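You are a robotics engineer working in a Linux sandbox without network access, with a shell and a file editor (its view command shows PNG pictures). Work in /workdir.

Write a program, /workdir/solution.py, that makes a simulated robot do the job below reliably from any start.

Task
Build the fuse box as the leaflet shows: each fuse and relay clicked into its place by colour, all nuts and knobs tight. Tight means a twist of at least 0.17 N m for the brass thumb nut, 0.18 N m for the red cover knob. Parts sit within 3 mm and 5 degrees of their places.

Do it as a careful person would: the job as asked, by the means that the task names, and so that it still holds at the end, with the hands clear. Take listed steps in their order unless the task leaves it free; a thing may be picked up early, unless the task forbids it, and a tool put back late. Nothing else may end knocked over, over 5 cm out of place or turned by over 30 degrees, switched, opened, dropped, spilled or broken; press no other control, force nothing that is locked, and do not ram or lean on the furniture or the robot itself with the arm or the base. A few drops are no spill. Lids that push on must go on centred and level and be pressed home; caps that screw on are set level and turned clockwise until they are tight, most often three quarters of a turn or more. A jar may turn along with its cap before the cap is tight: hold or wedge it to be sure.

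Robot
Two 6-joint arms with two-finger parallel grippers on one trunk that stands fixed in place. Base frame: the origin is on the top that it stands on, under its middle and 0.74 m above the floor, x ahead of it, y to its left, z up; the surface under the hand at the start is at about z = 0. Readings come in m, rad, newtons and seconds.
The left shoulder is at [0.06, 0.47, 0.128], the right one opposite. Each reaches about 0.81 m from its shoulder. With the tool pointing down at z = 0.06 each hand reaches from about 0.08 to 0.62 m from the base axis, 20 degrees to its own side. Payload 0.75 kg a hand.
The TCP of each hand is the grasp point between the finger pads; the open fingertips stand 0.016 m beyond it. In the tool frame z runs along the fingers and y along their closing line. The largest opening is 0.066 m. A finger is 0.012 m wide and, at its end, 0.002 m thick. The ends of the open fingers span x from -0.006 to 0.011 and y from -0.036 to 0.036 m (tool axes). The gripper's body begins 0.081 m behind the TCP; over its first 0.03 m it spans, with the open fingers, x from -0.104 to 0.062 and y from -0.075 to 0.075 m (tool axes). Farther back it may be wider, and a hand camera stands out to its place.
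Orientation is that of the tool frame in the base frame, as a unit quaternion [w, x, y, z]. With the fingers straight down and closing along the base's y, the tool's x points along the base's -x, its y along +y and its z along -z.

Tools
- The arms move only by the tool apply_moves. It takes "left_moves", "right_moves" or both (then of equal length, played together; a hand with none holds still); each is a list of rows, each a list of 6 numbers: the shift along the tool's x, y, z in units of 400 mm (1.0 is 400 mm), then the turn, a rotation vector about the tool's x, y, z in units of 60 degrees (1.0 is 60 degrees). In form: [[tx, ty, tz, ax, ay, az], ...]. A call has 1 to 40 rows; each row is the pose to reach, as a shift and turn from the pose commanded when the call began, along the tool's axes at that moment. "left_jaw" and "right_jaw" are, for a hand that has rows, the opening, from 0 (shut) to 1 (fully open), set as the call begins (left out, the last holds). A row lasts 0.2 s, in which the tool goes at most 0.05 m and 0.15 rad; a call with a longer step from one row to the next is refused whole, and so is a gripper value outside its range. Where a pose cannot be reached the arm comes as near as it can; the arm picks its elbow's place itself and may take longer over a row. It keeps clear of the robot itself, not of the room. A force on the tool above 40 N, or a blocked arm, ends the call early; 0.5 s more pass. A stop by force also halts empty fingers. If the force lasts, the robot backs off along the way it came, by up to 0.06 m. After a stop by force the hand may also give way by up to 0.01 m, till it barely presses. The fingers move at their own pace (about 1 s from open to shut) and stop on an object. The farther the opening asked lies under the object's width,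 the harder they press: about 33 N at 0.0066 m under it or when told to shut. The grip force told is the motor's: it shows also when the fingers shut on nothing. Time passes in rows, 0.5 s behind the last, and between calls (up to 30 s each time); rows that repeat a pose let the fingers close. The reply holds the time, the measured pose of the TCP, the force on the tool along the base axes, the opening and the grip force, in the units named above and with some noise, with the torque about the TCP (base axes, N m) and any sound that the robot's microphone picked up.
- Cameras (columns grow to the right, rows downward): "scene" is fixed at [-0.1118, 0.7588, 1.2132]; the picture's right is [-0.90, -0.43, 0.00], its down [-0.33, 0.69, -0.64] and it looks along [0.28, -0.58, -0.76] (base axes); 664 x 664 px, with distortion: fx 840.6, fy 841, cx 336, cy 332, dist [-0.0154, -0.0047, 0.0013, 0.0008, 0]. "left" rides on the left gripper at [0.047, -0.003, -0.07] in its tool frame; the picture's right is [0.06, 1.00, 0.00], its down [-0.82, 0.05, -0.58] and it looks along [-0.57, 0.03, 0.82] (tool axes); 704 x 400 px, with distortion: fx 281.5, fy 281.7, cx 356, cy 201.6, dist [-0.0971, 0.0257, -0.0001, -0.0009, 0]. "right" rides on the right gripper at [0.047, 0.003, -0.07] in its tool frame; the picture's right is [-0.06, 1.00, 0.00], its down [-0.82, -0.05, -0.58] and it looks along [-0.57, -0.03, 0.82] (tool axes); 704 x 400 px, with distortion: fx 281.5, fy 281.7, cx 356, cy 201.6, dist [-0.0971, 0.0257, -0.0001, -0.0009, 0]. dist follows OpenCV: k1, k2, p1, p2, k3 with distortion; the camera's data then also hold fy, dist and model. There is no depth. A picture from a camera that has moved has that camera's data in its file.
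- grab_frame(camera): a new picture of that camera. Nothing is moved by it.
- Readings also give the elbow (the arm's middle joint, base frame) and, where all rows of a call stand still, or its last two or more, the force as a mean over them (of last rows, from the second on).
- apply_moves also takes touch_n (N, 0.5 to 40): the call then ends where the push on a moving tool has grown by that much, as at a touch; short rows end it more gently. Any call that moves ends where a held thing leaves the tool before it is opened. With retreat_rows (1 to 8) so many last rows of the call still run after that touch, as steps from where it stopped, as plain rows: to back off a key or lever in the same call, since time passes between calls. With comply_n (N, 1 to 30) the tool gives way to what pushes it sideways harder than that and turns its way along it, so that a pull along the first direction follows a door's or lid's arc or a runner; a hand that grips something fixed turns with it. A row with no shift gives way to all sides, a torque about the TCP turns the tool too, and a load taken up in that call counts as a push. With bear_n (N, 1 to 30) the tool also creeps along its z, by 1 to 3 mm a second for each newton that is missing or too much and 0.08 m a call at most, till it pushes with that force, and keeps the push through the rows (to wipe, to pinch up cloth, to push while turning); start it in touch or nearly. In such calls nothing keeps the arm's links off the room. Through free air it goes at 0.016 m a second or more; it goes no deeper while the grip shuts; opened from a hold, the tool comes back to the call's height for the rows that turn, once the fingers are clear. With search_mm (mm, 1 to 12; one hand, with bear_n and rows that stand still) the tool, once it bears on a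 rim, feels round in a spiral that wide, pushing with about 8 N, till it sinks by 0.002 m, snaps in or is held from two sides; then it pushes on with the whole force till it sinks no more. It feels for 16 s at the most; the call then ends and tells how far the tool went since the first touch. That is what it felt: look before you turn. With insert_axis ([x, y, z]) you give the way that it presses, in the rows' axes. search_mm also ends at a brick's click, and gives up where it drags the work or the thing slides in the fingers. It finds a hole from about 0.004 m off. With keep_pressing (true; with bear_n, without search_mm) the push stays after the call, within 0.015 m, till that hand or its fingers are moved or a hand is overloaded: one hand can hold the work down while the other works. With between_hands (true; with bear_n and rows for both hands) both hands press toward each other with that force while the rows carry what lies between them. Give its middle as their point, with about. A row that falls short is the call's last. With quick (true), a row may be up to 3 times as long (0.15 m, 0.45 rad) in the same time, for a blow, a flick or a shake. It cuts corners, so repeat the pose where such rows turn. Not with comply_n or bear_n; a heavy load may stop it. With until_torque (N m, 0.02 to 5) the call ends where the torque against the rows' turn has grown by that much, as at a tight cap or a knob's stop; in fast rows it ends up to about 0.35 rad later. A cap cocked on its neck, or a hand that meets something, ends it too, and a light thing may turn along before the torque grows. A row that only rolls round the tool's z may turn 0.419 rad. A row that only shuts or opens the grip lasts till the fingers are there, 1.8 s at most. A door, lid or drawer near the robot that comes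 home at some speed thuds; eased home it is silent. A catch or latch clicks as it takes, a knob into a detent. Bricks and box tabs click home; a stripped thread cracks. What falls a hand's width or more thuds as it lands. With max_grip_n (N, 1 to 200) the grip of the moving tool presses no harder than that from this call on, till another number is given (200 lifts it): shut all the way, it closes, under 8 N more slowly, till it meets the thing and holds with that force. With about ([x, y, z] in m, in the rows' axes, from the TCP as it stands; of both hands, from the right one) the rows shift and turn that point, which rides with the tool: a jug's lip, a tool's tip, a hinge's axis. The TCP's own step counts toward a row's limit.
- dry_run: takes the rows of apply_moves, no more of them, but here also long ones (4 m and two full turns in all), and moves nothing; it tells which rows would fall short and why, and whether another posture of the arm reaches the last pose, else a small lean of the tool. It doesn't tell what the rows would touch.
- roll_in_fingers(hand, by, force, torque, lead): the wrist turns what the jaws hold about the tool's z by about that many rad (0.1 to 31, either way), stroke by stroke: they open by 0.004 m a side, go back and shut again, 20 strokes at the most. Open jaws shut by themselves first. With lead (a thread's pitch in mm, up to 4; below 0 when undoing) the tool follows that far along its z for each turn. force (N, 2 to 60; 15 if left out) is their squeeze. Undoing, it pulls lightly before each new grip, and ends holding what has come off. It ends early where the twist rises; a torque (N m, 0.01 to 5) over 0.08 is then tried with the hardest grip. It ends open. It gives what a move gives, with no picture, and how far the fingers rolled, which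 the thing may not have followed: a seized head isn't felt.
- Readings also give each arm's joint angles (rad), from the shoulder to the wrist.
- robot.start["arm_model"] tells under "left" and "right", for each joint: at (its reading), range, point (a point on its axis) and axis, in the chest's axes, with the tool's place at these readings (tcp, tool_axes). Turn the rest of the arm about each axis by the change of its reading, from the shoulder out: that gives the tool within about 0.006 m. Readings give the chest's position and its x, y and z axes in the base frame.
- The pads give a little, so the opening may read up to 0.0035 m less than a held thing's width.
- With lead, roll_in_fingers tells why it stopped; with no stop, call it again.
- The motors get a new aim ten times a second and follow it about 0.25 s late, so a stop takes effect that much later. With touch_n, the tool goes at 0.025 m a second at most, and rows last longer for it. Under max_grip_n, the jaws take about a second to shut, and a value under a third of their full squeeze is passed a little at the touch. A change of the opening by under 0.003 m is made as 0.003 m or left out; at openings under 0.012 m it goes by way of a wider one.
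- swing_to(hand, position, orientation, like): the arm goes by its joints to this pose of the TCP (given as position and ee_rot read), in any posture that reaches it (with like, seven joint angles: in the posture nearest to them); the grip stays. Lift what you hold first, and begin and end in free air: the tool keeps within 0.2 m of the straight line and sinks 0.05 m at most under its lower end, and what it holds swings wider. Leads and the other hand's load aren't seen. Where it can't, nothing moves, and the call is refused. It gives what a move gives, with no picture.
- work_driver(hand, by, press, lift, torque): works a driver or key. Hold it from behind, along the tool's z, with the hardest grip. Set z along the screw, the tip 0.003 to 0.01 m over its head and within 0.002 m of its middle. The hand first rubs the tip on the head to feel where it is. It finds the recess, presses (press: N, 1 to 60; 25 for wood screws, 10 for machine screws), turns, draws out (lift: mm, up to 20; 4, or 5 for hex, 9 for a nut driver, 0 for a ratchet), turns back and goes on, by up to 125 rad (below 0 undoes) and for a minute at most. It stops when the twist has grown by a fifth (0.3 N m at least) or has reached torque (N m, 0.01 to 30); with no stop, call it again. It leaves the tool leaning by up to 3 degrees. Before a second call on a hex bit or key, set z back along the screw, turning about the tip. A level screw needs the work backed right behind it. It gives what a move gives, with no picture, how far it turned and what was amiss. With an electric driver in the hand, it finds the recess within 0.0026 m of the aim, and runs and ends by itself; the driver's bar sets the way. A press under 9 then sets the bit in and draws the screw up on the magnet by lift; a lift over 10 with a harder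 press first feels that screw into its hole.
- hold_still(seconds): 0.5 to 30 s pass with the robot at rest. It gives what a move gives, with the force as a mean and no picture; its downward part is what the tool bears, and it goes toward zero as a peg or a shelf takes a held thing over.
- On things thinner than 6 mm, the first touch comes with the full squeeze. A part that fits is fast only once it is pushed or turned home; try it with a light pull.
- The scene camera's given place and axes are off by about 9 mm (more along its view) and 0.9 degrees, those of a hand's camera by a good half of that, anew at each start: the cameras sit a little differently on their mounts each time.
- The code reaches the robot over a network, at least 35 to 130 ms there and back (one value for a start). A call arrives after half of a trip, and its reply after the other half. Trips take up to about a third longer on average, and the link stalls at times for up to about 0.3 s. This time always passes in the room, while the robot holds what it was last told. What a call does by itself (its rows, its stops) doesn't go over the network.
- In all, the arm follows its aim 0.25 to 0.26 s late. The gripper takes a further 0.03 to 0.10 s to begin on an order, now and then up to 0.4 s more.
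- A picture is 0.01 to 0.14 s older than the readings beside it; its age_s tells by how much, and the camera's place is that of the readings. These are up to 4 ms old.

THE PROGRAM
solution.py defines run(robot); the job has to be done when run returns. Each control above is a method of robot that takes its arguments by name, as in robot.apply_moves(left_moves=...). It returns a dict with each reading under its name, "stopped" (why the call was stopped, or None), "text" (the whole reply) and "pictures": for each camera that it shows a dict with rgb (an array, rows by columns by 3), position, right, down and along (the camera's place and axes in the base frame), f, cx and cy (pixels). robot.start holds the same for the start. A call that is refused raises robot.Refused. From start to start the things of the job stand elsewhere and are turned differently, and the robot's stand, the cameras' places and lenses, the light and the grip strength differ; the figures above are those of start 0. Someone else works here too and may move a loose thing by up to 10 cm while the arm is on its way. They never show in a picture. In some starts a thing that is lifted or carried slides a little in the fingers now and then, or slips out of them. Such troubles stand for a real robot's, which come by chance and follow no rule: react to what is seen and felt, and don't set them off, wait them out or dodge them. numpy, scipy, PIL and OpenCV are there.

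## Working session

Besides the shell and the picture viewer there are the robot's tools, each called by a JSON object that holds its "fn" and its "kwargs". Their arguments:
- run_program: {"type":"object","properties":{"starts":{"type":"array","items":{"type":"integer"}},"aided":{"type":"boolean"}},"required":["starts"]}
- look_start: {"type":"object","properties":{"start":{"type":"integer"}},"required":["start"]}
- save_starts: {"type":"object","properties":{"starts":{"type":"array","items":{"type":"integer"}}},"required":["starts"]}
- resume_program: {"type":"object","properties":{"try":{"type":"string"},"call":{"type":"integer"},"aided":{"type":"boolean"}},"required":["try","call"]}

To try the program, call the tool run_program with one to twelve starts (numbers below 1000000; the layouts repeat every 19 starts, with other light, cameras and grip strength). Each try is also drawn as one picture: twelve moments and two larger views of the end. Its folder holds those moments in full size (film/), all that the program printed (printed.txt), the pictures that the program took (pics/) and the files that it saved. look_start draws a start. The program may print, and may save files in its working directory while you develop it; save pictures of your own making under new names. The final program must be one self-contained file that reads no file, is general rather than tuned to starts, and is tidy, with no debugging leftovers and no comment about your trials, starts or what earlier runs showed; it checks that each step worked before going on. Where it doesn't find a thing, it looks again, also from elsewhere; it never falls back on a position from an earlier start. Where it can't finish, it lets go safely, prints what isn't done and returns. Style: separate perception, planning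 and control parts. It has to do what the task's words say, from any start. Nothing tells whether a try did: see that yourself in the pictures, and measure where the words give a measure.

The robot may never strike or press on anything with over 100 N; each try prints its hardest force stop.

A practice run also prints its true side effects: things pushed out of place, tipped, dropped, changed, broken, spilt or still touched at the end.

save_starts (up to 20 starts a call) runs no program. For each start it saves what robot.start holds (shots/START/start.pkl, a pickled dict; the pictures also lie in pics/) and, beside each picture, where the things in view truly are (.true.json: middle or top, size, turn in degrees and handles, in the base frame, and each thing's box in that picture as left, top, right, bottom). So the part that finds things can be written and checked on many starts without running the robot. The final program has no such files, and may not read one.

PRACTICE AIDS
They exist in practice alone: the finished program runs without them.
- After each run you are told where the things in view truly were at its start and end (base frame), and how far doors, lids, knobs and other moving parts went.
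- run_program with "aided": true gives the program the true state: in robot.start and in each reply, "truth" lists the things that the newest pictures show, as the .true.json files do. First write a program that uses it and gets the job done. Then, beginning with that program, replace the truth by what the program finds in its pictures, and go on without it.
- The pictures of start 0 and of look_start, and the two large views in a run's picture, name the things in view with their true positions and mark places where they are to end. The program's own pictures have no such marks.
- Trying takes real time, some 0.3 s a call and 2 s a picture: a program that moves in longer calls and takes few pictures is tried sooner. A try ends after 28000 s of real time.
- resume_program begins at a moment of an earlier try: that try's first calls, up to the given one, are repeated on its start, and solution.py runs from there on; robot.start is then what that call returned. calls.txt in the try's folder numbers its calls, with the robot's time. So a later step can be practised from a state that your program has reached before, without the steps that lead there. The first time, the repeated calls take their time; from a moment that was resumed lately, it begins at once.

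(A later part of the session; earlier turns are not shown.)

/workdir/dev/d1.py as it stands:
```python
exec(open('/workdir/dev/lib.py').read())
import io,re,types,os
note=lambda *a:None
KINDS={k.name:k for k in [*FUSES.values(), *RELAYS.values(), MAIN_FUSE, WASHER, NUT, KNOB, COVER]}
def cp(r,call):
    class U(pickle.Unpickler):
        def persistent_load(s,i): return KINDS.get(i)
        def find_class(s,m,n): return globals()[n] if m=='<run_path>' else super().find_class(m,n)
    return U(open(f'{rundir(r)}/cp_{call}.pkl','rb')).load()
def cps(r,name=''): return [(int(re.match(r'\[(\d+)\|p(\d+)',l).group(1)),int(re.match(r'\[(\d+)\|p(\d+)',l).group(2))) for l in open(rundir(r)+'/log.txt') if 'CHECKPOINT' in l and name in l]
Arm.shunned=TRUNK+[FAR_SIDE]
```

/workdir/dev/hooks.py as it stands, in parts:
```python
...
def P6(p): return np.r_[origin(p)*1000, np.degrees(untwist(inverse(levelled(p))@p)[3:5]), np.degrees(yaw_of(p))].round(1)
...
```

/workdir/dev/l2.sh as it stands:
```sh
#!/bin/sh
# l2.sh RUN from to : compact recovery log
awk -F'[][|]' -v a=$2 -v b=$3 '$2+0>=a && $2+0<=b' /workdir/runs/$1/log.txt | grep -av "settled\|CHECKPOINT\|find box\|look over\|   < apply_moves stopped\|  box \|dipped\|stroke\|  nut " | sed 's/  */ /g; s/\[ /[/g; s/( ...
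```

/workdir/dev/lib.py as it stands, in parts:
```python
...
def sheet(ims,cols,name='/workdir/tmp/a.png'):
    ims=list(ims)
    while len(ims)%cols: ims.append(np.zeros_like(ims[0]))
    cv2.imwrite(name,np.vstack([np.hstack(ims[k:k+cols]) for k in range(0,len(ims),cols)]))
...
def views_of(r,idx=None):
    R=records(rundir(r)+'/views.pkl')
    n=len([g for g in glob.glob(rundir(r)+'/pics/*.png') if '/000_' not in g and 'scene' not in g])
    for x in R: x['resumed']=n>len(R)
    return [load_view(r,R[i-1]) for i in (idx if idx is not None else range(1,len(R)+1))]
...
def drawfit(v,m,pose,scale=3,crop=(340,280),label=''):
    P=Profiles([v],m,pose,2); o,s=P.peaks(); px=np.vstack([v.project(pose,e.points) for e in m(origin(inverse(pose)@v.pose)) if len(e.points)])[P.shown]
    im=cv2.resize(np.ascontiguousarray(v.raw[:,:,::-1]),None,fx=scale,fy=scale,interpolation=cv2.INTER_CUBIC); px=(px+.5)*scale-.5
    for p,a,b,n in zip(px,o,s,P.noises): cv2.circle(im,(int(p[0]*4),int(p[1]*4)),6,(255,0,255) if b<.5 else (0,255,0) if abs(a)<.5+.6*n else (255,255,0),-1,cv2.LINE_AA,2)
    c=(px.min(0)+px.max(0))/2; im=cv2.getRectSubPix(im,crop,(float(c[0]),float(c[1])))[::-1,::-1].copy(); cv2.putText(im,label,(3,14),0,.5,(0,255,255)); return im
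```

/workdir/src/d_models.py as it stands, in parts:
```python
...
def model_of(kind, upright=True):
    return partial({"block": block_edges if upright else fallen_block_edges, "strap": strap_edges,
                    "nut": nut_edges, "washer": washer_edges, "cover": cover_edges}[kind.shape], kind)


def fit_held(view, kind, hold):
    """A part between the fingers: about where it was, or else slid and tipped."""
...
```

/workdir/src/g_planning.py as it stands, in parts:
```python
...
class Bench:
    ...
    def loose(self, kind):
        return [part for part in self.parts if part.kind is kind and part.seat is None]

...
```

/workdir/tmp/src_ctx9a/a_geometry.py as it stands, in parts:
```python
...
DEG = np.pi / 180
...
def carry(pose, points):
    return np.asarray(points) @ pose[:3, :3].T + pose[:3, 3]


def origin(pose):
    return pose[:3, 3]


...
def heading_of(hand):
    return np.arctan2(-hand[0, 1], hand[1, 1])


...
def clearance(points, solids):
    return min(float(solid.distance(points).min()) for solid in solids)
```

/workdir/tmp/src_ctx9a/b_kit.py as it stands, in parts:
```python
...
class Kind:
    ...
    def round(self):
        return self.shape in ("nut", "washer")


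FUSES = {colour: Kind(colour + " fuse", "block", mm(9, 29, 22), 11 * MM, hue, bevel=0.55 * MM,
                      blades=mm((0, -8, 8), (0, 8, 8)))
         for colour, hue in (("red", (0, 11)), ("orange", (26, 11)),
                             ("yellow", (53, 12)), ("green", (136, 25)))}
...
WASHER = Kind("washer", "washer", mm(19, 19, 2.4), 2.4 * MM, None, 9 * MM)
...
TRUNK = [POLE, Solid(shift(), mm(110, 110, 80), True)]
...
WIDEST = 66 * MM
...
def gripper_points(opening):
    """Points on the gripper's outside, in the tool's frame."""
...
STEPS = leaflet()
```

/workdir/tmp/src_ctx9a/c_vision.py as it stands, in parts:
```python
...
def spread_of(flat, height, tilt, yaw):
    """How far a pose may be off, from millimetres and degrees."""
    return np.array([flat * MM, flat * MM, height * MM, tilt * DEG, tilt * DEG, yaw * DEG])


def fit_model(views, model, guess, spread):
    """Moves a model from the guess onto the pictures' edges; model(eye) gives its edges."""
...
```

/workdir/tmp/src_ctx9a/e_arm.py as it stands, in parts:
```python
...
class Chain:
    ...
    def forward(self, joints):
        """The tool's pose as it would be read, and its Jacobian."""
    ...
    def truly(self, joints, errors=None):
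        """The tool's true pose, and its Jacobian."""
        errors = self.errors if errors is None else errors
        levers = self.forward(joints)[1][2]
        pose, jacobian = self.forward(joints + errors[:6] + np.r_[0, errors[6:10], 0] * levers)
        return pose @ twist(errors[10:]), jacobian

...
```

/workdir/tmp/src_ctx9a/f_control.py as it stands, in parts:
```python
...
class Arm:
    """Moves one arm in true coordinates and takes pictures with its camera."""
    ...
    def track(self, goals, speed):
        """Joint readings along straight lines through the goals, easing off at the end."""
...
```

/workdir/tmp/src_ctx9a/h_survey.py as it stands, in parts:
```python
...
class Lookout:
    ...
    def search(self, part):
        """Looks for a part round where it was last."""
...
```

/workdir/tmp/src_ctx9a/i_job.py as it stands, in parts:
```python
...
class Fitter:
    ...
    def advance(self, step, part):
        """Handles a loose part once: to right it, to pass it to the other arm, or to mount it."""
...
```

View /workdir/tmp/a.png

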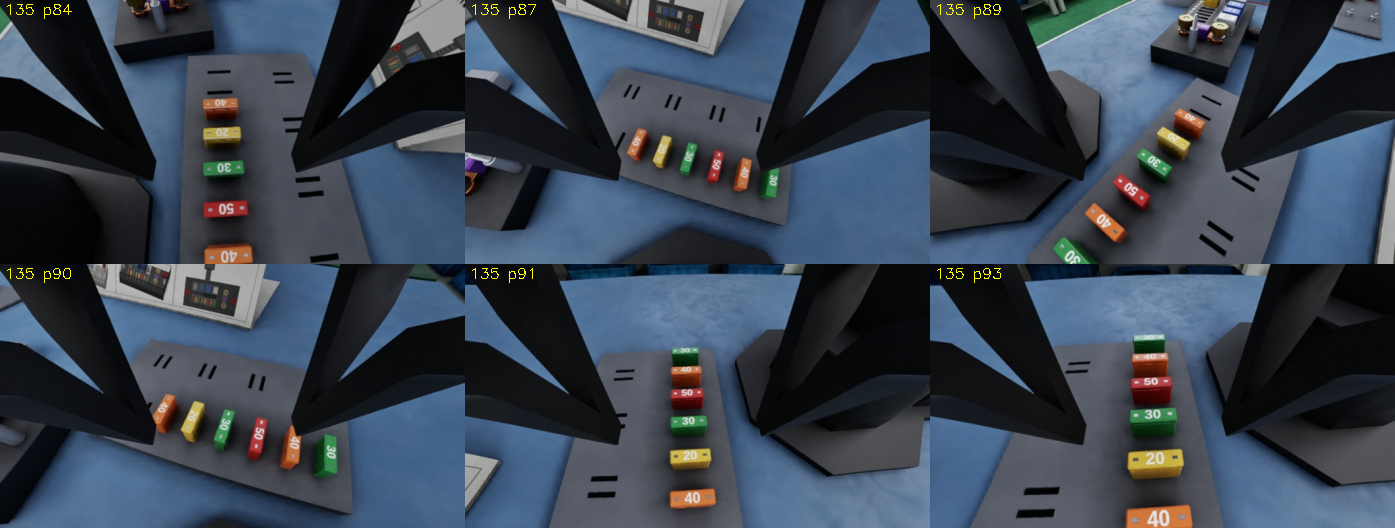

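```bash
cd /workdir/dev; cat > k10.py <<'E'
from d1 import *
import collections
S=collections.defaultdict(list)
for r in sorted(glob.glob('/workdir/runs/02[23]_*')):
    for l in open(r+'/log.txt'):
        m=re.match(r'\[(\d+)\|p(\d+).*?\] locate ([a-z ]+) \[.*\] (\d+) ([\d.]+)',l)
        if m: S[m.group(3)].append((float(m.group(5)),int(m.group(4)),r[-3:],int(m.group(2))))
for k,v in S.items(): v.sort(); print(k,len(v),'med',v[len(v)//2][0],' '.join(f'{a}/{b}@{c}p{d}' for a,b,c,d in v[:6]))
r='023_start135'; F=cp(r,549); v=views_of(r,[84])[0]; p=F.bench.loose(FUSES['green'])[0]
f=fit_model([v],model_of(p.kind),p.pose,spread_of(2,.4,.3,2)); print(f.share,f.matched)
sheet([drawfit(v,model_of(p.kind),f.pose,7,(600,400))],1)
E
python3 k10.py; sed -n 1,130p ../src/d_models.py
```

```text
main fuse 49 med 1.0 0.12/11@115p29 0.68/62@125p29 0.82/74@133p30 0.91/84@130p29 0.91/84@136p30 0.97/87@107p29
washer 100 med 0.98 0.0/0@136p42 0.76/37@133p36 0.78/37@133p53 0.81/39@115p45 0.82/39@133p42 0.82/79@120p40
brass nut 104 med 0.93 0.0/0@132p48 0.48/90@140p55 0.52/97@140p70 0.73/118@140p79 0.76/39@100p66 0.85/44@100p58
grey relay 24 med 0.7 0.51/32@135p72 0.62/39@116p72 0.62/39@134p73 0.63/40@103p71 0.63/40@107p71 0.65/41@130p71
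blue relay 48 med 0.78 0.63/40@135p76 0.67/42@116p76 0.7/44@107p75 0.71/45@116p74 0.73/46@138p74 0.75/47@103p75
white relay 24 med 0.46 0.46/29@100p85 0.46/29@102p77 0.46/29@103p77 0.46/29@104p77 0.46/29@116p78 0.46/29@120p78
red fuse 47 med 0.86 0.7/41@133p101 0.72/42@133p91 0.74/43@135p80 0.78/48@140p130 0.79/46@131p79 0.79/46@131p89
yellow fuse 47 med 0.88 0.77/45@134p89 0.78/45@134p83 0.78/45@135p82 0.85/49@103p81 0.86/50@102p87 0.86/50@104p81
green fuse 48 med 0.93 0.49/28@135p84 0.63/67@135p93 0.82/47@134p85 0.84/48@115p94 0.85/49@125p84 0.87/53@140p134
orange fuse 46 med 0.89 0.67/39@134p87 0.71/41@134p93 0.83/48@130p93 0.84/49@131p91 0.84/49@139p86 0.84/49@t98p99
cover 25 med 0.99 0.94/125@132p104 0.96/136@116p100 0.97/141@107p95 0.97/144@104p95 0.97/144@140p150 0.98/137@136p104
red knob 80 med 0.98 0.06/3@100p108 0.76/41@107p111 0.82/42@116p125 0.84/41@116p128 0.86/43@116p122 0.86/43@t98p119
0.4716450263713968 27.355411529541016
# ======================================================================================
# Perception: the things of the job
# ======================================================================================

WHITE_LINE = line_of(brightness, 2.5, 12)
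RED_LINE = line_of(redness, 4, 10)


def finger_edges(opening):
    edges = []
    for side, (ends, shares, outward) in product((-1, 1), (
            (FINGER_BACK, np.linspace(0.3, 0.95, 14), X),
            (FINGER_END, np.linspace(0.25, 0.75, 5), -Y),
            (FINGER_FRONT, np.linspace(0.05, 0.9, 20), -Y))):
        start, end = (ends + Y * opening / 2) * [1, side, 1]
        rows = np.ones((len(shares), 1))
        edges.append(Edge(start + shares[:, None] * (end - start), rows * unit(end - start),
                          rows * outward * [1, side, 1], dark_inside, 0.4))
    return [joined(edges)]


def hide_fingers(view):
    knuckle = 0.75 * FINGER_BACK[0] + 0.25 * FINGER_BACK[1]
    outline = np.array([knuckle, FINGER_BACK[1], *FINGER_END, FINGER_FRONT[1],
                        FINGER_FRONT[1] + [-0.01, 0, -0.025], FINGER_FRONT[1] + [0, 0.1, -0.025],
                        knuckle + 0.08 * Y])
    view.clear[:] = 1
    for side in (-1, 1):
        view.hide(view.hand, (outline + Y * view.opening / 2) * [1, side, 1])


def find_mount(views, told):
    """The camera's pose on the tool, from where the fingers show; None if they do not."""
    spread = spread_of(5, 5, 0.3, 0.3)

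    def fits_from(mount):
        fits = []
        for view in views:
            view.pose, view.clear[:] = np.eye(4), 1
            edges = [edge.moved(inverse(mount)) for edge in finger_edges(view.opening)]
            fits.append(fit_model([view], lambda eye: edges, np.eye(4), spread))
        return [fit for fit in fits if abs(untwist(fit.pose)[3:]).max() < 1.3 * DEG]

    best = max(fits_from(told), key=lambda fit: fit.matched, default=Fit(np.eye(4)))
    rough = told @ frame(-origin(best.pose))
    spread[:3] = 1.2 * MM
    good = [fit for fit in fits_from(rough) if fit.share > 0.75]
    if len(good) < 3:
        return None
    prior = np.diag(spread ** -2)
    weights = [np.linalg.inv(fit.covariance) for fit in good]
    change = np.linalg.solve(sum(weights) - (len(good) - 1) * prior,
                             sum(w @ untwist(fit.pose) for w, fit in zip(weights, good)))
    return rough @ inverse(twist(change))


def slab_edges(size, eye, spacing, noise):
    """The rim of a slab's top, and the foot of each wall that faces the eye."""
    rim = polygon(rectangle(0, 0, size[2], *size[:2]), spacing, any_step, noise)
    facing = ((eye - rim.points) * np.cross(rim.along, Z)).sum(1) > 0
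    walls = joined([rim.only(facing), rim.only(facing).moved(shift(z=-size[2]))])
    walls.noise = 1.7 * noise
    return [rim.only(~facing), walls]


def socket_marks(grown=0.0):
    return [rectangle(*place, BOX_TOP, *(size + grown))
            for places, size in ((FUSE_SOCKETS, FUSE_MARK), (RELAY_SOCKETS, RELAY_MARK))
            for place in places]


BOX_MARKS = joined([polygon(mark, 5 * MM, WHITE_LINE, 0.5) for mark in socket_marks()])
BOX_RIM = polygon(rectangle(0, 0, BOX_TOP, *BOX_SIZE[:2]), 10 * MM, any_step, 1.5)


def box_model(eye):
    return [BOX_MARKS, BOX_RIM]


def propose_box(view, middle, span, yaws, scales):
    lines = cv2.morphologyEx(brightness(view.rgb), cv2.MORPH_TOPHAT, np.ones((7, 7)))
    patches = [(mark, weight) for weight in (1, -1) for mark in socket_marks(weight * 1.5 * MM)]
    poses = propose(view, np.minimum(lines, 60), patches, np.r_[middle[:2], BOX_TOP], span, yaws, scales)
    return [pose @ shift(z=-BOX_TOP) for pose in poses]


def outline_strength(kind):
    if kind.hue is None or kind is RELAYS["blue"]:
        return any_step
    return colour_inside(tinted(*kind.hue))


def block_edges(kind, eye):
    body = bevelled_box(kind.size - kind.base * Z, kind.base, kind.bevel)
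    outline = polygon(hull_from(eye, body), 2.2 * MM, outline_strength(kind))
    top = rectangle(0, 0, kind.height, *(kind.size[:2] - 2 * kind.bevel))
    return [outline.only(outline.points[:, 2] < kind.height - 2.2 * MM), polygon(top, 2.5 * MM, any_step, 1.3)]


def fallen_block_edges(kind, eye):
    outline = polygon(hull_from(eye, bevelled_box(kind.size, 0, kind.bevel)), 2.2 * MM, outline_strength(kind))
    corners = [(0, -0.5, 0), (0, -0.5, -1), (0, 0.5, -1), (0, 0.5, 0)]
    blades = joined([polygon(np.multiply(corners, (0, width, BLADES)) + (x, y, 0), 2.5 * MM, any_step)
                     for x, y, width in kind.blades if np.sign(x) * unit(eye)[0] > -0.75])
    blades = blades.only(blades.points[:, 2] < 0).unhidden([Solid(shift(), kind.size)], eye)
    seam = polygon(rectangle(0, 0, kind.base, *kind.size[:2]), 2.2 * MM, any_step)
    seam = seam.only(np.cross(seam.along, Z) @ unit(eye) * bool(kind.base) > 0.2)
    return [edge.only(abs(edge.along @ unit(eye)) < 0.96) for edge in (outline, blades, seam)]


def strap_edges(kind, eye):
    body, strap = solids_of(kind, shift())
    outline = polygon(hull_from(eye, bevelled_box(kind.size, 0, kind.bevel)), 2.5 * MM, outline_strength(kind), 1.5)
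    rim = polygon(hull_from(eye, bevelled_box(STRAP_SIZE, STRAP_FOOT, 0)), 1.5 * MM, any_step, 1.3)
    thinned = (abs(rim.along[:, 1]) > 0.5) | (np.arange(len(rim.points)) % 3 == 0)
    holes = [circle(np.r_[y, 0, STRAP_FOOT + 1.3 * MM], kind.bore / 2, any_step, count=10) for _, y in STUDS]
    metal = joined([rim.only(thinned), *holes])
    return [outline.unhidden([strap], eye), metal.only(abs(metal.points[:, 0]) > 16 * MM).unhidden([body], eye)]


def nut_edges(kind, eye):
    radius, strength = kind.size[0] / 2 - 0.15 * MM, outline_strength(kind)
    face, back, mouth = (kind.height, HUB, kind.height) if eye[2] > HUB else (HUB, kind.height, 0)
    near = spokes(28) @ eye > radius
    edges = [circle(face * Z, radius, strength).only(~near),
             circle(back * Z, radius, strength, 1.5).only(near),
             circle(face * Z, radius, any_step, 1.5).only(spokes(28) @ eye > 2.5 * radius)]
    if abs(unit(eye)[2]) > 0.3:
        edges.append(circle(mouth * Z, kind.bore / 2, any_step, 0.7, 16))
    if unit(eye)[2] < 0.6:
```

View /workdir/tmp/a.png

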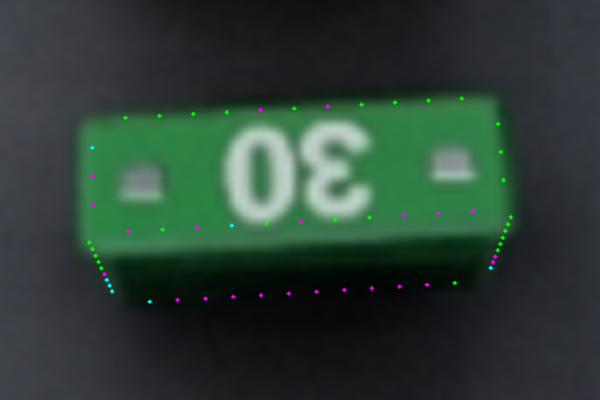

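```bash
cd /workdir; grep -n "^69[4-8]" runs/023_start138/calls.txt | cut -c1-260; cat dev/hooks.py | head -60; cat src/e_arm.py
```

```text
694:694 1348.0 s apply_moves
695:695 1348.7 s swing_to
696:696 1351.3 s apply_moves
697:697 1352.1 s swing_to
698:698 1353.9 s apply_moves
import sys, pickle, time, os, traceback
np.set_printoptions(precision=2, suppress=True, linewidth=200)
DEV = dict(log=None, calls=0, pics=0, views=[], moves=[], time=0)
def P6(p): return np.r_[origin(p)*1000, np.degrees(untwist(inverse(levelled(p))@p)[3:5]), np.degrees(yaw_of(p))].round(1)
def note(*a):
    if DEV['log'] is None: DEV['log'] = open('log.txt', 'w', buffering=1)
    print(f"[{DEV['calls']}|p{DEV['pics']}|{DEV['time']:.0f}s]", *a, file=DEV['log'])
def keep(arm, view):
    view.index = DEV['pics']
    with open('views.pkl', 'ab') as f: pickle.dump(dict(index=DEV['pics'], side=arm.side, joints=view.joints, opening=view.opening, hand=view.hand, pose=view.pose, mount=arm.mount, call=DEV['calls']), f)
def moved(arm, path, sense, goal, push):
    with open('moves.pkl', 'ab') as f: pickle.dump(dict(side=arm.side, start=path[0], goal=path[-1], sense=sense, got=arm.joints, miss=gap(goal, arm.pose), push=push, call=DEV['calls'], J=arm.chain.forward(path[-1])[1], n=len(path)), f)
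def nudged(arm, before, change):
    with open('nudges.pkl', 'ab') as f: pickle.dump(dict(side=arm.side, before=before, change=change, got=arm.joints, call=DEV['calls'], lag=arm.chain.lag(before), off=False, opening=arm.opening, J=arm.slopes(FINGERTIP)), f)
KNOWN = ('left', 'right', 'taken', 'chest', 'text', 'time', 'stopped', 'truth', 'pictures', 'stops so far', 'arm_model')
class Spy:
    def __init__(s, robot): s._r = robot; s.start = robot.start; s.Refused = robot.Refused; s.truth = robot.start.get('truth')
    def __getattr__(s, name):
        def call(**kw):
            try: r = getattr(s._r, name)(**kw)
            except s.Refused as e: note('REFUSED', name, e); raise
            DEV['calls'] += 1; DEV['time'] = r.get('time', DEV['time'])
            if r.get('pictures'): DEV['pics'] += 1
            if r.get('truth') and r.get('pictures'):
                s.truth = r['truth']
                with open('truth.pkl', 'ab') as f: pickle.dump((DEV['calls'], DEV['pics'], s.truth), f)
            extra = {k: v for k, v in r.items() if not k.startswith(KNOWN)}
            if extra or r.get('stopped'): note('   <', name, r.get('stopped'), extra)
            return r
        return call
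def _register():
    import types
    m = types.ModuleType(Bench.__module__); m.__dict__.update(globals()); sys.modules[Bench.__module__] = m
    return {k.name: k for k in [*FUSES.values(), *RELAYS.values(), MAIN_FUSE, WASHER, NUT, KNOB, COVER]}
def checkpoint(job, name):
    _register()
    class P(pickle.Pickler):
        def persistent_id(s, o): return o.name if isinstance(o, Kind) else 'robot' if isinstance(o, Spy) else 'Refused' if o is getattr(job, 'troubles', (0, 0))[1] and o != 0 else None
    with open(f"cp_{DEV['calls']}.pkl", 'wb') as f: P(f).dump(job)
    note('CHECKPOINT', DEV['calls'], name)
def restore(robot, data, call):
    import io, base64
    kinds = _register(); DEV['calls'] = call
    class U(pickle.Unpickler):
        def persistent_load(s, i): return robot.Refused if i == 'Refused' else kinds.get(i, robot)
    return U(io.BytesIO(base64.b64decode(data))).load()
# ======================================================================================
# The arm's model
# ======================================================================================


class Chain:
    """An arm's kinematics, and how its true pose departs from what the motors read."""

    ERROR_SPREAD = np.r_[[0.05] * 6, [0.02] * 4, 0.3 * MM, 0.15 * MM, 0.4 * MM, [0.004] * 3]
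    LAG_SPREAD = np.array([1.5, 5, 2, 2, 2, 2]) / 1000
    STIFFNESS = np.array([100, 300, 350, 60, 100, 10])  # N m / rad

    def __init__(self, description, chest):
        self.used = [index for index, axis in enumerate(description["axis"]) if np.any(axis)]
        self.rest = np.array(description["at"])[self.used]
        self.limits = np.array(description["range"])[self.used]
        self.usable = self.limits + np.outer([0.1, 0.1, 0.35, 1.7, 0.05, 0.1], [1, -1])
        self.usable[4, 0] = 0.3  # the wrist must not pass through straight
        self.pivots = carry(chest, np.array(description["point"])[self.used])
        self.axes = unit(np.array(description["axis"])[self.used] @ chest[:3, :3].T)
        tool_axes = Rotation.from_matrix(np.transpose(description["tool_axes"])).as_matrix()
        self.tool = chest @ frame(description["tcp"], tool_axes)
        self.shoulder = self.pivots[1]
        self.sense = np.sign(self.axes[0, 2])  # the left arm's turning joints count backwards
        self.errors = np.zeros(len(self.ERROR_SPREAD))  # joint zeros, flex, tool
        self.extra_lag = np.zeros((2, 6))  # sag and friction, as learnt from small moves

    def forward(self, joints):
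        """The tool's pose as it would be read, and its Jacobian."""
        pose, axes, pivots = np.eye(4), [], []
        for axis, pivot, angle in zip(self.axes, self.pivots, joints - self.rest):
            axes.append(pose[:3, :3] @ axis)
            pivots.append(pose[:3, :3] @ pivot + pose[:3, 3])
            rotation = cv2.Rodrigues(axis * angle)[0]
            pose = pose @ frame(pivot - rotation @ pivot, rotation)
        pose = pose @ self.tool
        return pose, np.hstack([np.cross(axes, origin(pose) - pivots), axes]).T

    def truly(self, joints, errors=None):
        """The tool's true pose, and its Jacobian."""
        errors = self.errors if errors is None else errors
        levers = self.forward(joints)[1][2]
        pose, jacobian = self.forward(joints + errors[:6] + np.r_[0, errors[6:10], 0] * levers)
        return pose @ twist(errors[10:]), jacobian

    def refined(self, joints, read_pose):
        """The coarse joint readings, sharpened by the reading of the tool's pose."""
        pose, jacobian = self.forward(joints)
        weights = np.repeat([5.0, 0.8], 3)
        rows = np.vstack([jacobian * weights[:, None], np.eye(6)])
        misses = np.r_[gap(pose, read_pose) * weights, np.zeros(6)]
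        return joints + np.linalg.lstsq(rows, misses, rcond=None)[0]

    def bearing(self, position):
        return np.arctan2(position[1] - self.shoulder[1], position[0] - self.shoulder[0])

    def wound_heading(self, hand):
        """The hand's heading, counted without passing the wrist's end stop."""
        bearing = self.bearing(origin(hand))
        return bearing + wrapped(heading_of(hand) - bearing)

    def swivel(self, start, goal):
        return self.wound_heading(goal) - self.wound_heading(start)

    def between(self, start, goal, share):
        """A pose on the straight way, turning the way round that the wrist can."""
        swivel = self.swivel(start, goal)
        pose = between(start, frame(origin(goal), (turn(Z, -swivel) @ goal)[:3, :3]), share)
        return frame(origin(pose), (turn(Z, swivel * share) @ pose)[:3, :3])

    def solve(self, goal, joints=None):
        """Joint readings that put the tool truly at the goal, or None."""
        if joints is None:
            bearing = self.bearing(origin(goal))
            roll = bearing - self.wound_heading(goal)
            joints = [self.sense * bearing, 0.1, 1.6, 0, 1.4, self.sense * roll]
        joints = np.array(joints, float)
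        for _ in range(30):
            pose, jacobian = self.truly(joints)
            miss = gap(pose, goal)
            if abs(miss).max() < 2e-5:
                return joints
            step = np.linalg.solve(jacobian.T @ jacobian + 1e-6 * np.eye(6), jacobian.T @ miss)
            joints += step * min(1, 0.4 / abs(step).max())
        return None

    def ease(self, goal):
        """How far the joints stay from their ends and the elbow from straight; < 0 out of reach."""
        joints = self.solve(goal)
        if joints is None:
            return -1.0
        return float(np.minimum(joints - self.usable[:, 0], self.usable[:, 1] - joints).min())

    def lag(self, joints):
        """By how much each joint sags under the arm's weight, and trails from friction."""
        levers = -self.forward(joints)[1][2]
        upper, fore, hand = levers[1] - levers[2], levers[2] - levers[4], levers[4]
        sag = [0, 47 * upper + 36 * fore + 8 * hand - 1, 29 * fore + 7 * hand,
               51 * levers[3], 25 * hand, 0]
        friction = [2.5, 6 + 32 * max(upper, 0), 5.5, 3, 3.5, 2.6]
        return np.array([sag, friction]) / 1000 + self.extra_lag

    def learn(self, asked, made):
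        """Adapts the lag to how far the joints went in free air."""
        short = np.clip(asked - made, -0.004, 0.004) * (asked != 0)
        self.extra_lag += 0.15 * np.array([-short, short * np.sign(asked)])
        self.extra_lag = np.clip(self.extra_lag, [[-1], [-0.4]] * self.LAG_SPREAD, self.LAG_SPREAD)

    def strain(self, joints, force):
        """How far beyond their readings the joints must aim for the tool to exert a force."""
        return self.forward(joints)[1][:3].T @ force / self.STIFFNESS


@dataclass
class Sighting:
    """A level thing on the table, as a hand's camera saw it."""
    chain: Chain
    joints: np.ndarray
    thing: str
    in_tool: np.ndarray
    covariance: np.ndarray


def calibrate(sightings):
    """Sets the chains' errors so that all sightings agree; gives the things' poses."""
    chains = list(dict.fromkeys(sighting.chain for sighting in sightings))
    rough = {s.thing: s.chain.truly(s.joints)[0] @ s.in_tool for s in sightings}
    whiteners = [np.linalg.inv(np.linalg.cholesky(s.covariance)) for s in sightings]

    def unpack(values):
        errors, places = np.split(values, [len(chains) * len(Chain.ERROR_SPREAD)])
        return (dict(zip(chains, errors.reshape(len(chains), -1))),
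                {thing: level(x, y, 0, yaw) for thing, (x, y, yaw) in zip(rough, places.reshape(-1, 3))})

    def misses(values):
        errors, poses = unpack(values)
        rows = [error / Chain.ERROR_SPREAD for error in errors.values()]
        for s, whitener in zip(sightings, whiteners):
            seen = s.chain.truly(s.joints, errors[s.chain])[0] @ s.in_tool
            rows.append(whitener @ untwist(inverse(seen) @ poses[s.thing]))
        return np.concatenate(rows)

    start = np.concatenate([chain.errors for chain in chains]
                           + [[*origin(pose)[:2], yaw_of(pose)] for pose in rough.values()])
    result = least_squares(misses, start, x_scale="jac", max_nfev=4)
    result = least_squares(misses, result.x, x_scale="jac", loss="soft_l1", f_scale=2, max_nfev=4)
    errors, poses = unpack(result.x)
    for chain, error in errors.items():
        chain.errors = error
    calibrate.last = result.fun  #DEV
    return poses
```

```bash
cd /workdir/dev; cat > k11.py <<'E'
from d1 import *
r='023_start138'; F=cp(r,695); arm=F.hands.right; part=F.bench.loose(FUSES['green'])[0]
G=cp(r,697); print('start',arm.joints,P6(arm.pose),round(heading_of(arm.pose)/DEG)); print('stop ',G.hands.right.joints,P6(G.hands.right.pose))
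def mv(s,*goals,speed=.18,**k):
    path=s.track(goals,speed)
    for q in path[:14]:
        P=s.chain.truly(q)[0]; R=s.chain.forward(q)[0]; pts=carry(P,gripper_points(WIDEST)); d=np.linalg.norm(pts-s.chain.shoulder*[1,1,0],axis=1); j=d.argmin()
        dh=np.linalg.norm((pts-s.chain.shoulder)[:,:2],axis=1); i=dh.argmin()
        print(q,(origin(P)*1000).round(),round(heading_of(P)/DEG),'foot',round(d[j]*1000),'axis',round(dh[i]*1000),round(pts[i,2]*1000),'pole',round(clearance(pts,TRUNK)*1000),round(clearance(carry(R,gripper_points(WIDEST)),TRUNK)*1000))
    sys.exit()
Arm.move=mv
F.advance(STEPS[16],part)
E
python3 k11.py; ls ../runs/023_start138/; grep -c "" ../runs/023_start138/calls.txt
```

```text
start [ 1.27 -0.04  2.03  0.02  1.17 -0.1 ] [ 153.07 -162.34  108.19 -103.7   146.91    9.02] 79
stop  [ 0.75 -0.51  2.51 -0.05  1.23 -0.71] [ 189.83 -366.32   96.1    -6.95 -174.65   89.97]
[ 1.27 -0.04  2.03  0.02  1.17 -0.1 ] [ 153. -162.  108.] 79 foot 306 axis 256 168 pole 113 113
[ 1.23 -0.11  2.12  0.01  1.17 -0.16] [ 159. -193.  107.] 80 foot 284 axis 230 167 pole 138 140
[ 1.17 -0.19  2.2   0.01  1.17 -0.23] [ 164. -223.  105.] 81 foot 263 axis 204 167 pole 155 157
[ 1.11 -0.26  2.28  0.    1.18 -0.3 ] [ 170. -253.  104.] 82 foot 240 axis 180 166 pole 175 176
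[ 1.04 -0.33  2.35 -0.01  1.19 -0.39] [ 175. -283.  102.] 83 foot 215 axis 158 165 pole 196 197
[ 0.94 -0.4   2.41 -0.02  1.21 -0.49] [ 181. -314.  101.] 83 foot 192 axis 140 165 pole 219 220
[ 0.84 -0.47  2.46 -0.03  1.23 -0.61] [ 186. -344.   99.] 84 foot 171 axis 116 183 pole 244 244
[ 0.71 -0.53  2.51 -0.05  1.24 -0.74] [ 192. -374.   98.] 85 foot 154 axis 93 182 pole 269 269
[ 0.56 -0.57  2.54 -0.07  1.25 -0.9 ] [ 197. -405.   96.] 86 foot 142 axis 75 180 pole 294 294
[ 0.39 -0.6   2.57 -0.1   1.25 -1.07] [ 203. -435.   95.] 87 foot 136 axis 68 179 pole 321 321
[ 0.2  -0.61  2.58 -0.12  1.23 -1.26] [ 208. -465.   93.] 87 foot 137 axis 74 178 pole 345 345
[ 0.02 -0.6   2.58 -0.14  1.19 -1.45] [ 214. -495.   92.] 88 foot 142 axis 80 172 pole 369 369
[-0.15 -0.57  2.57 -0.16  1.14 -1.62] [ 219. -526.   90.] 89 foot 154 axis 85 165 pole 394 394
[-0.25 -0.54  2.56 -0.17  1.11 -1.72] [ 223. -544.   89.] 89 foot 162 axis 91 163 pole 410 410
calls.txt
cp_145.pkl
cp_194.pkl
cp_302.pkl
cp_421.pkl
cp_448.pkl
cp_471.pkl
cp_506.pkl
cp_528.pkl
cp_548.pkl
cp_571.pkl
cp_58.pkl
cp_597.pkl
cp_619.pkl
cp_640.pkl
cp_671.pkl
cp_695.pkl
cp_697.pkl
cp_722.pkl
cp_751.pkl
cp_861.pkl
cp_97.pkl
film
film.png
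log.txt
moves.pkl
nudges.pkl
pics
printed.txt
solution.py
truth.pkl
views.pkl
967
```

```bash
cd /workdir; for s in 133 141; do c=$(grep SETBACK runs/023_start$s/log.txt | head -1 | sed 's/\[\([0-9]*\).*/\1/'); dev/l2.sh 023_start$s $((c-16)) $((c+32)) 120; echo; done; grep SETBACK runs/023_start140/log.txt | cut -c1-20 | tr '\n' ' '
```

```text
[167|p42|392s] grasp washer tips [0.09 1.37 -1.55] w 0.017 12
[170|p43|397s] slid? [2.6 -0.1 -4.6 -0. -6. -0. ] 31 0.64 0.6
[170|p43|397s] hold [0.2 -0.1 -0.1 0. 0.4 -0. ] 29 0.6
[177|p44|409s] slid? [4.2 0.1 -6.8 -0. -18 0. ] 15 0.31 0.3
[177|p44|409s] hold [-0. -0. -0. 0. -0. 0.] 14 0.3
[177|p44|409s] SETBACK part 3 (washer) it does not show in the fingers
[185|p46|427s] laid washer [299 1.2 -0.2 0. -0.1 60] lean -1 [-0.9, -0.7, -1.9]
[195|p49|452s] discovered washer [303 0.51 0.72] [0. -0. 1.] 139 0.97 130
[195|p49|452s] discovered washer [335 91 5.59] [-0.93 0.14 -0.35] 96 0.8 46
[195|p49|452s] discovered washer [342 -88 16] [-0.96 0.04 0.27] 72 0.67 28
[195|p49|452s] discovered washer [400 115 11] [-0.97 -0.21 -0.14] 66 0.69 26
[195|p49|452s] discovered washer [358 118 5.46] [0.27 0.21 -0.94] 84 0.58 23
[195|p49|452s] discovered washer [394 113 15] [-0.55 -0.01 0.83] 54 0.56 13
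[195|p49|452s] discovered washer [355 113 16] [0. 0.01 1. ] 64 0.45 8
[201|p52|478s] discovered washer [303 0.51 1.55] [0. -0. -1.] 139 0.97 130
[201|p52|478s] STEP part 3 (washer) right 0.0 90
[204|p53|507s] locate washer [299 0.8 0.3 0. 0. -148 ] [-4.6 0.31 -0.09] 37 0.78
[204|p53|507s] room 36

[115|p35|306s] laid washer [149 -21 1.3 -0.2 -0.3 -50] lean 0 [0.8, -8.1, 3.2]
[118|p35|312s] STEP part 2 (washer) right 0.0 90
[121|p36|323s] locate washer [148 -20 -0. -0. 0. -50] [-0.81 1.09 -0.05] 43 0.9
[121|p36|323s] room 28
[128|p36|336s] grasp washer tips [-1.41 1.76 0.72] w 0.0 22
[129|p36|338s] SETBACK part 2 (washer) the fingers missed the washer
[140|p40|361s] discovered washer [74 -7.29 1.72] [0. -0. 1.] 113 0.98 109
[140|p40|361s] discovered washer [237 -90 28] [0.02 0.1 -0.99] 79 0.55 20
[140|p40|361s] discovered washer [237 -121 35] [-1. 0. -0.01] 69 0.57 18
[140|p40|361s] discovered washer [241 -105 27] [-0.09 0.06 0.99] 77 0.57 17
[140|p40|361s] discovered washer [230 -92 38] [1. -0. -0.] 57 0.48 13
[140|p40|361s] discovered washer [247 -138 25] [-0.49 0.23 0.84] 77 0.65 10
[140|p40|361s] discovered washer [235 -77 39] [1. 0. 0.] 51 0.42 9
[140|p40|361s] discovered washer [223 -87 30 ] [0. 0. -1.] 49 0.34 6
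[146|p43|384s] discovered washer [74 -7.31 2.48] [0.01 -0.01 -1. ] 143 0.99 141
[148|p44|398s] locate washer [74 -7.5 1.3 -0. 0. -60] [-0.19 -0.21 0.01] 48 1.0
[148|p44|398s] room 10
[155|p44|411s] grasp washer tips [0.44 0.68 1.7 ] w 0.017 13
[160|p45|422s] laid washer [150 -19 4.4 -0.4 17 177] lean -15 [0.2, 0.1, -0.8]

[195|p46|451s] SETBA [219|p55|527s] SETBA [259|p70|631s] SETBA [856|p146|1778s] SET 
```

```bash
cd /workdir/dev; cat > k12.py <<'E'
import re,glob,collections,sys
S=collections.defaultdict(list)
for r in sorted(sum((glob.glob(f'/workdir/runs/{a}_*') for a in sys.argv[1:]),[])):
    kind=''
    for l in open(r+'/log.txt'):
        m=re.search(r'CHECKPOINT \d+ part \d+ \((.*)\)',l)
        if m: kind=m.group(1)
        m=re.match(r'\[(\d+)\|p(\d+).*?\] +(hold|box|seated\?|nut|find box|sight \w+ \w+|missed \w+|not seen \w+|pillar) .*?\] (\d+ )?\[?([\d.]+)',l.replace('np.float64(',''))
        if m:
            k=m.group(3); kk=kind if k in('hold','seated?','nut') else ('knob' if 'knob' in kind else 'cover' if 'cover' in kind else '') if 'box' in k and 'sight' not in k else ''
            S[k+' '+kk].append((float(m.group(5)),int(m.group(4) or 0),r.split('start')[1],int(m.group(2))))
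for k,v in sorted(S.items()): v.sort(); print(k,len(v),'med',v[len(v)//2][0],'minN',min(x[1] for x in v),' '.join(f'{a}@{c}p{d}' for a,b,c,d in v[:4]))
E
python3 k12.py 022 023; sed -n 130,240p ../src/d_models.py
```

```text
box  981 med 0.85 minN 0 0.0@102p78 0.0@103p62 0.0@104p61 0.0@107p44
box cover 71 med 0.75 minN 0 0.0@140p152 0.1@103p98 0.1@104p97 0.1@116p102
box knob 466 med 0.69 minN 0 0.0@100p123 0.0@104p108 0.0@134p103 0.1@103p119
find box  17 med 0.86 minN 150 0.69@135p98 0.7@135p95 0.71@135p96 0.71@135p97
find box cover 2 med 0.7 minN 620 0.68@140p147 0.7@116p97
find box knob 13 med 0.77 minN 576 0.7@103p120 0.72@103p114 0.72@103p117 0.72@103p111
hold blue relay 48 med 0.86 minN 48 0.76@102p76 0.76@139p75 0.76@141p87 0.78@131p74
hold brass nut 96 med 0.84 minN 37 0.72@139p49 0.73@102p48 0.73@139p50 0.73@139p63
hold cover 48 med 0.89 minN 43 0.71@139p97 0.79@136p105 0.79@104p96 0.81@115p107
hold green fuse 46 med 0.84 minN 34 0.59@134p96 0.74@102p94 0.77@103p94 0.77@120p85
hold grey relay 24 med 0.84 minN 48 0.76@140p123 0.78@99p72 0.79@102p72 0.79@138p73
hold main fuse 48 med 0.9 minN 57 0.78@134p32 0.8@137p31 0.8@133p32 0.81@141p32
hold orange fuse 46 med 0.86 minN 45 0.78@139p87 0.79@139p93 0.81@107p92 0.81@116p87
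hold red fuse 47 med 0.81 minN 40 0.69@120p91 0.69@132p99 0.71@140p131 0.74@100p98
hold red knob 91 med 0.92 minN 35 0.7@133p114 0.75@107p112 0.75@107p113 0.75@133p113
hold washer 98 med 0.75 minN 14 0.3@133p44 0.41@133p37 0.46@140p36 0.49@133p38
hold white relay 24 med 0.9 minN 44 0.7@116p79 0.77@140p129 0.79@125p79 0.79@141p89
hold yellow fuse 47 med 0.86 minN 41 0.71@134p90 0.76@100p96 0.76@116p83 0.76@139p89
missed box  2 med 0.66 minN 163 0.6@141p18 0.66@132p18
missed rack  1 med 0.7 minN 198 0.7@135p12
not seen cover  2 med 1.0 minN 84 1.0@134p19 1.0@115p20
nut brass nut 384 med 0.8 minN 0 0.68@125p56 0.68@139p56 0.69@100p55 0.69@141p65
nut red knob 368 med 0.92 minN 0 0.27@99p127 0.33@99p125 0.34@99p123 0.36@99p129
pillar  22 med 1.0 minN 0 0.8@131p100 0.8@136p110 0.85@134p102 0.85@134p114
seated? cover 23 med 0.95 minN 50 0.85@104p98 0.87@105p98 0.88@131p98 0.92@125p99
seated? main fuse 24 med 0.87 minN 71 0.79@135p32 0.82@107p32 0.82@133p33 0.83@115p42
seated? red knob 7 med 0.83 minN 39 0.73@99p126 0.79@99p130 0.79@99p119 0.83@99p124
seated? washer 48 med 0.81 minN 33 0.69@135p45 0.7@99p44 0.73@103p38 0.73@131p44
seated? white relay 2 med 0.69 minN 35 0.56@130p79 0.69@130p80
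sight left box  70 med 0.97 minN 194 0.7@141p17 0.76@103p17 0.78@136p17 0.83@132p17
sight left cover  72 med 0.97 minN 87 0.81@138p21 0.83@115p21 0.85@139p20 0.88@132p21
sight left tray  120 med 0.87 minN 87 0.71@100p24 0.71@138p25 0.71@100p23 0.72@115p25
sight right box  120 med 0.98 minN 115 0.86@107p4 0.87@131p4 0.92@140p4 0.93@137p4
sight right rack  95 med 0.88 minN 213 0.77@120p11 0.77@140p11 0.78@136p11 0.8@107p12
    if unit(eye)[2] < 0.6:
        hub = joined([flanks(eye, (0, 0), kind.hub / 2, 0, HUB, any_step, 1),
                      circle(0 * Z, kind.hub / 2, any_step, count=20)])
        edges += [flanks(eye, (0, 0), radius, HUB, kind.height, strength, 1.5),
                  hub.unhidden([Solid(shift(z=HUB), kind.size - HUB * Z)], eye)]
    return edges


def washer_edges(kind, eye):
    radius, face = kind.size[0] / 2, kind.height * Z * (eye[2] > 0)
    bore = circle(face, kind.bore / 2, any_step, count=16)
    if abs(unit(eye)[2]) > 0.55:
        return [circle(face, radius, any_step, count=32), bore]
    rims = joined([circle(z * Z, radius, any_step, count=32) for z in (0, kind.height)])
    return [rims.only(rims.outward @ eye > 0), bore.only(bore.outward @ eye < 0)]


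def cover_edges(kind, eye):
    gasket = rectangle(0, 0, GASKET_SIZE[2], *GASKET_SIZE[:2])
    handle = hull_from(eye, bevelled_box(HANDLE_SIZE, LID_SIZE[2]))
    return [polygon(gasket, 6 * MM, RED_LINE), polygon(handle, 3 * MM, any_step)]


def model_of(kind, upright=True):
    return partial({"block": block_edges if upright else fallen_block_edges, "strap": strap_edges,
                    "nut": nut_edges, "washer": washer_edges, "cover": cover_edges}[kind.shape], kind)


def fit_held(view, kind, hold):
    """A part between the fingers: about where it was, or else slid and tipped."""
    spread = np.r_[mm(0.8, 0.4, 0.8), np.array([0.5, 1.5, 0.5]) * DEG]
    if not kind.span:
        view = copy(view)
        view.clear = np.ones_like(view.clear)

    def best_of(*ranges):
        guesses = [view.hand @ frame(FINGERTIP + mm(x, 0, -rise)) @ turn(Y, tip * DEG)
                   @ frame(-FINGERTIP) @ hold for x, rise, tip in product(*ranges)]
        return best_fit([view], model_of(kind), guesses, spread)

    flat = kind is WASHER
    near = best_of((0, -2, 2), [0] if flat else (-1.3, 1.3), [0])
    near = refine([view], model_of(kind), near.pose, view.hand @ hold, spread * [2.5, 1, 0.5 if flat else 2, 1, 1, 1])
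    if near.share > 0.68:
        return near
    slid = best_of(range(-6, 7, 3), range(-6, 13, 3), range(-18, 19, 6))
    note('   slid?', P6(inverse(view.hand @ hold) @ slid.pose), round(slid.matched), round(slid.share, 2), round(near.share, 2))  #DEV
    return slid if slid.share > near.share + 0.17 else near


def pin_edges(eye):
    """The studs and posts: their sides and the rims of their bevelled tips."""
    edges = [flanks(eye, post, PILLAR_SIZE[0] / 2, 40 * MM, PILLAR_SIZE[2], any_step, 0.7) for post in POSTS]
    for places, size in ((STUDS, STUD_SIZE), (POSTS, POST_SIZE)):
        for place in places:
            edges += [flanks(eye, place, size[0] / 2, size[2] - 13 * MM, size[2], any_step, 0.7),
                      circle(np.r_[place, size[2]], size[0] / 2 - 0.75 * MM, any_step, count=10)]
    return joined(edges)


def pillar_model(eye):
    """The rim of the nearer pillar's top, but for the side behind its post."""
    middle = np.r_[POSTS[int(eye[0] > 0)], PILLAR_SIZE[2] - 0.7 * MM]
    rim = circle(middle, PILLAR_SIZE[0] / 2 + 0.5 * MM, bright_inside, 0.7)
    return [rim.only(rim.outward @ unit((eye - middle) * [1, 1, 0]) > -0.6)]


def assembly_model(mounted, held):
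    """The box with the parts on it, less what they and a held one hide; all as (kind, pose)."""
    screens = [solids_of(kind, pose)[kind is COVER:] for kind, pose in mounted + held]
    is_open = all(kind is not COVER for kind, _ in mounted)

    def model(eye):
        own = [BOX_MARKS, pin_edges(eye), BOX_RIM][:2 + is_open]
        edges = [edge.unhidden(sum(screens, []), eye) for edge in own]
        for index, (kind, pose) in enumerate(mounted):
            if not kind.round:
                others = sum(screens[:index] + screens[index + 1:], [Solid(shift(), BOX_SIZE)])
                edges += [replace(edge, noise=2.5).moved(pose).unhidden(others, eye)
                          for edge in model_of(kind)(carry(inverse(pose), eye))[:1 if kind.span else 2]]
        return edges
    return model


def rack_model(eye):
    slots = [(slot, FUSES["red"]) for slot in FUSE_SLOTS] + [(slot, RELAYS["blue"]) for slot in RELAY_SLOTS]
    blocks = [polygon(hull_from(eye, slot + bevelled_box(kind.size)), 6 * MM, any_step)
              for slot, kind in slots]
    return [*slab_edges(RACK_SIZE, eye, 5 * MM, 1), joined(blocks)]


def tray_model(eye):
    pins = [circle(np.r_[peg[:2], PEG_SIZE[2]], 2.4 * MM, any_step, 2, 12) for peg in PEGS]
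    return [*slab_edges(TRAY_SIZE, eye, 5 * MM, 1), joined(pins)]


def propose_plate(view, size, middle, span, yaws, scales):
    patches = [(rectangle(0, 0, 0, *(size[:2] + margin)), weight)
               for margin, weight in ((14 * MM, -1), (0, 2), (-14 * MM, -1))]
    paleness = -np.minimum(abs(chroma(view.rgb)), 0.3).astype(np.float32)
    poses = propose(view, paleness, patches, np.r_[middle[:2], size[2]], span, yaws, scales, 2.5 * MM)
    return [pose @ shift(z=-size[2]) for pose in poses]


def propose_cover(view, middle, span, yaws, scales):
    lines = cv2.morphologyEx(redness(view.rgb), cv2.MORPH_TOPHAT, np.ones((9, 9)))
    patches = [(rectangle(0, 0, 0, *(GASKET_SIZE[:2] + 4 * MM * weight)), weight) for weight in (1, -1)]
    return propose(view, np.minimum(lines, 25), patches, middle, span, yaws, scales, 2.5 * MM)


def find_leaflet(views):
```

```bash
cd /workdir/dev; for r in ../runs/02[23]_*; do grep -a "\]   box " $r/log.txt | awk -v r=${r##*start} '{print $NF, $(NF-1), r, $1}'; done | sort -n | head -8 | tr '\n' ';'; cat > k13.py <<'E'
from d1 import *
ims=[]
r='023_start133'; F=cp(r,177); hold=F.hands.hold
for i in (37,38,43,44,54,55):
    v=views_of(r,[i])[0]; f=fit_held(v,WASHER,hold); v.clear[:]=1
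    ims.append(drawfit(v,model_of(WASHER),f.pose,4,(440,340),f'{i} {f.share:.2f}'))
sheet(ims,3)
E
python3 k13.py; grep -n "def any_step" -A8 ../src/c_vision.py;  grep -n "^class View" -A22 ../src/c_vision.py
```

```text
0.3 52 105 [747|p106|1469s];0.34 59 105 [739|p105|1451s];0.38 68 105 [725|p103|1415s];0.42 49 138 [949|p122|1826s];0.42 72 105 [731|p104|1432s];0.43 43 138 [901|p116|1716s];0.43 91 140 [970|p162|1989s];0.45 48 138 [916|p118|1752s];110:def any_step(profiles):
111-    inner, outer = across(profiles, 1)
112-    return np.linalg.norm(inner - outer, axis=-1) / 14
113-
114-
115-def bright_inside(profiles):
116-    inner, outer = across(brightness(profiles), 1)
117-    return (inner - outer) / 8
118-
8:class View:
9-    """A picture with its lens, its camera's pose and the pixels that no finger hides."""
10-
11-    def __init__(self, picture):
12-        self.rgb = cv2.GaussianBlur(np.asarray(picture["rgb"], np.float32), (0, 0), 0.7)
13-        self.focal = np.array([picture["f"], picture.get("fy", picture["f"])], float)
14-        self.centre = np.array([picture["cx"], picture["cy"]], float) - 0.5
15-        self.distortion = np.array(picture.get("dist", np.zeros(5)), float)
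16-        axes = np.column_stack([picture["right"], picture["down"], picture["along"]])
17-        self.pose = frame(picture["position"], Rotation.from_matrix(axes).as_matrix())
18-        self.clear = np.ones(self.rgb.shape[:2], np.float32)
19-        self.joints = self.hand = self.opening = None
20-
21-    def pixels(self, points):
22-        """Pixels of points in the camera's frame."""
23-        flat = np.clip(points[..., :2] / np.maximum(points[..., 2:], 1e-4), -3, 3)
24-        x, y = flat[..., 0], flat[..., 1]
25-        k1, k2, p1, p2 = self.distortion[:4]
26-        r2 = np.minimum(x * x + y * y, 3.0)
27-        radial = 1 + r2 * (k1 + k2 * r2)
28-        bent = np.stack([x * radial + 2 * p1 * x * y + p2 * (r2 + 2 * x * x),
29-                         y * radial + 2 * p2 * x * y + p1 * (r2 + 2 * y * y)], -1)
30-        return bent * self.focal + self.centre
```

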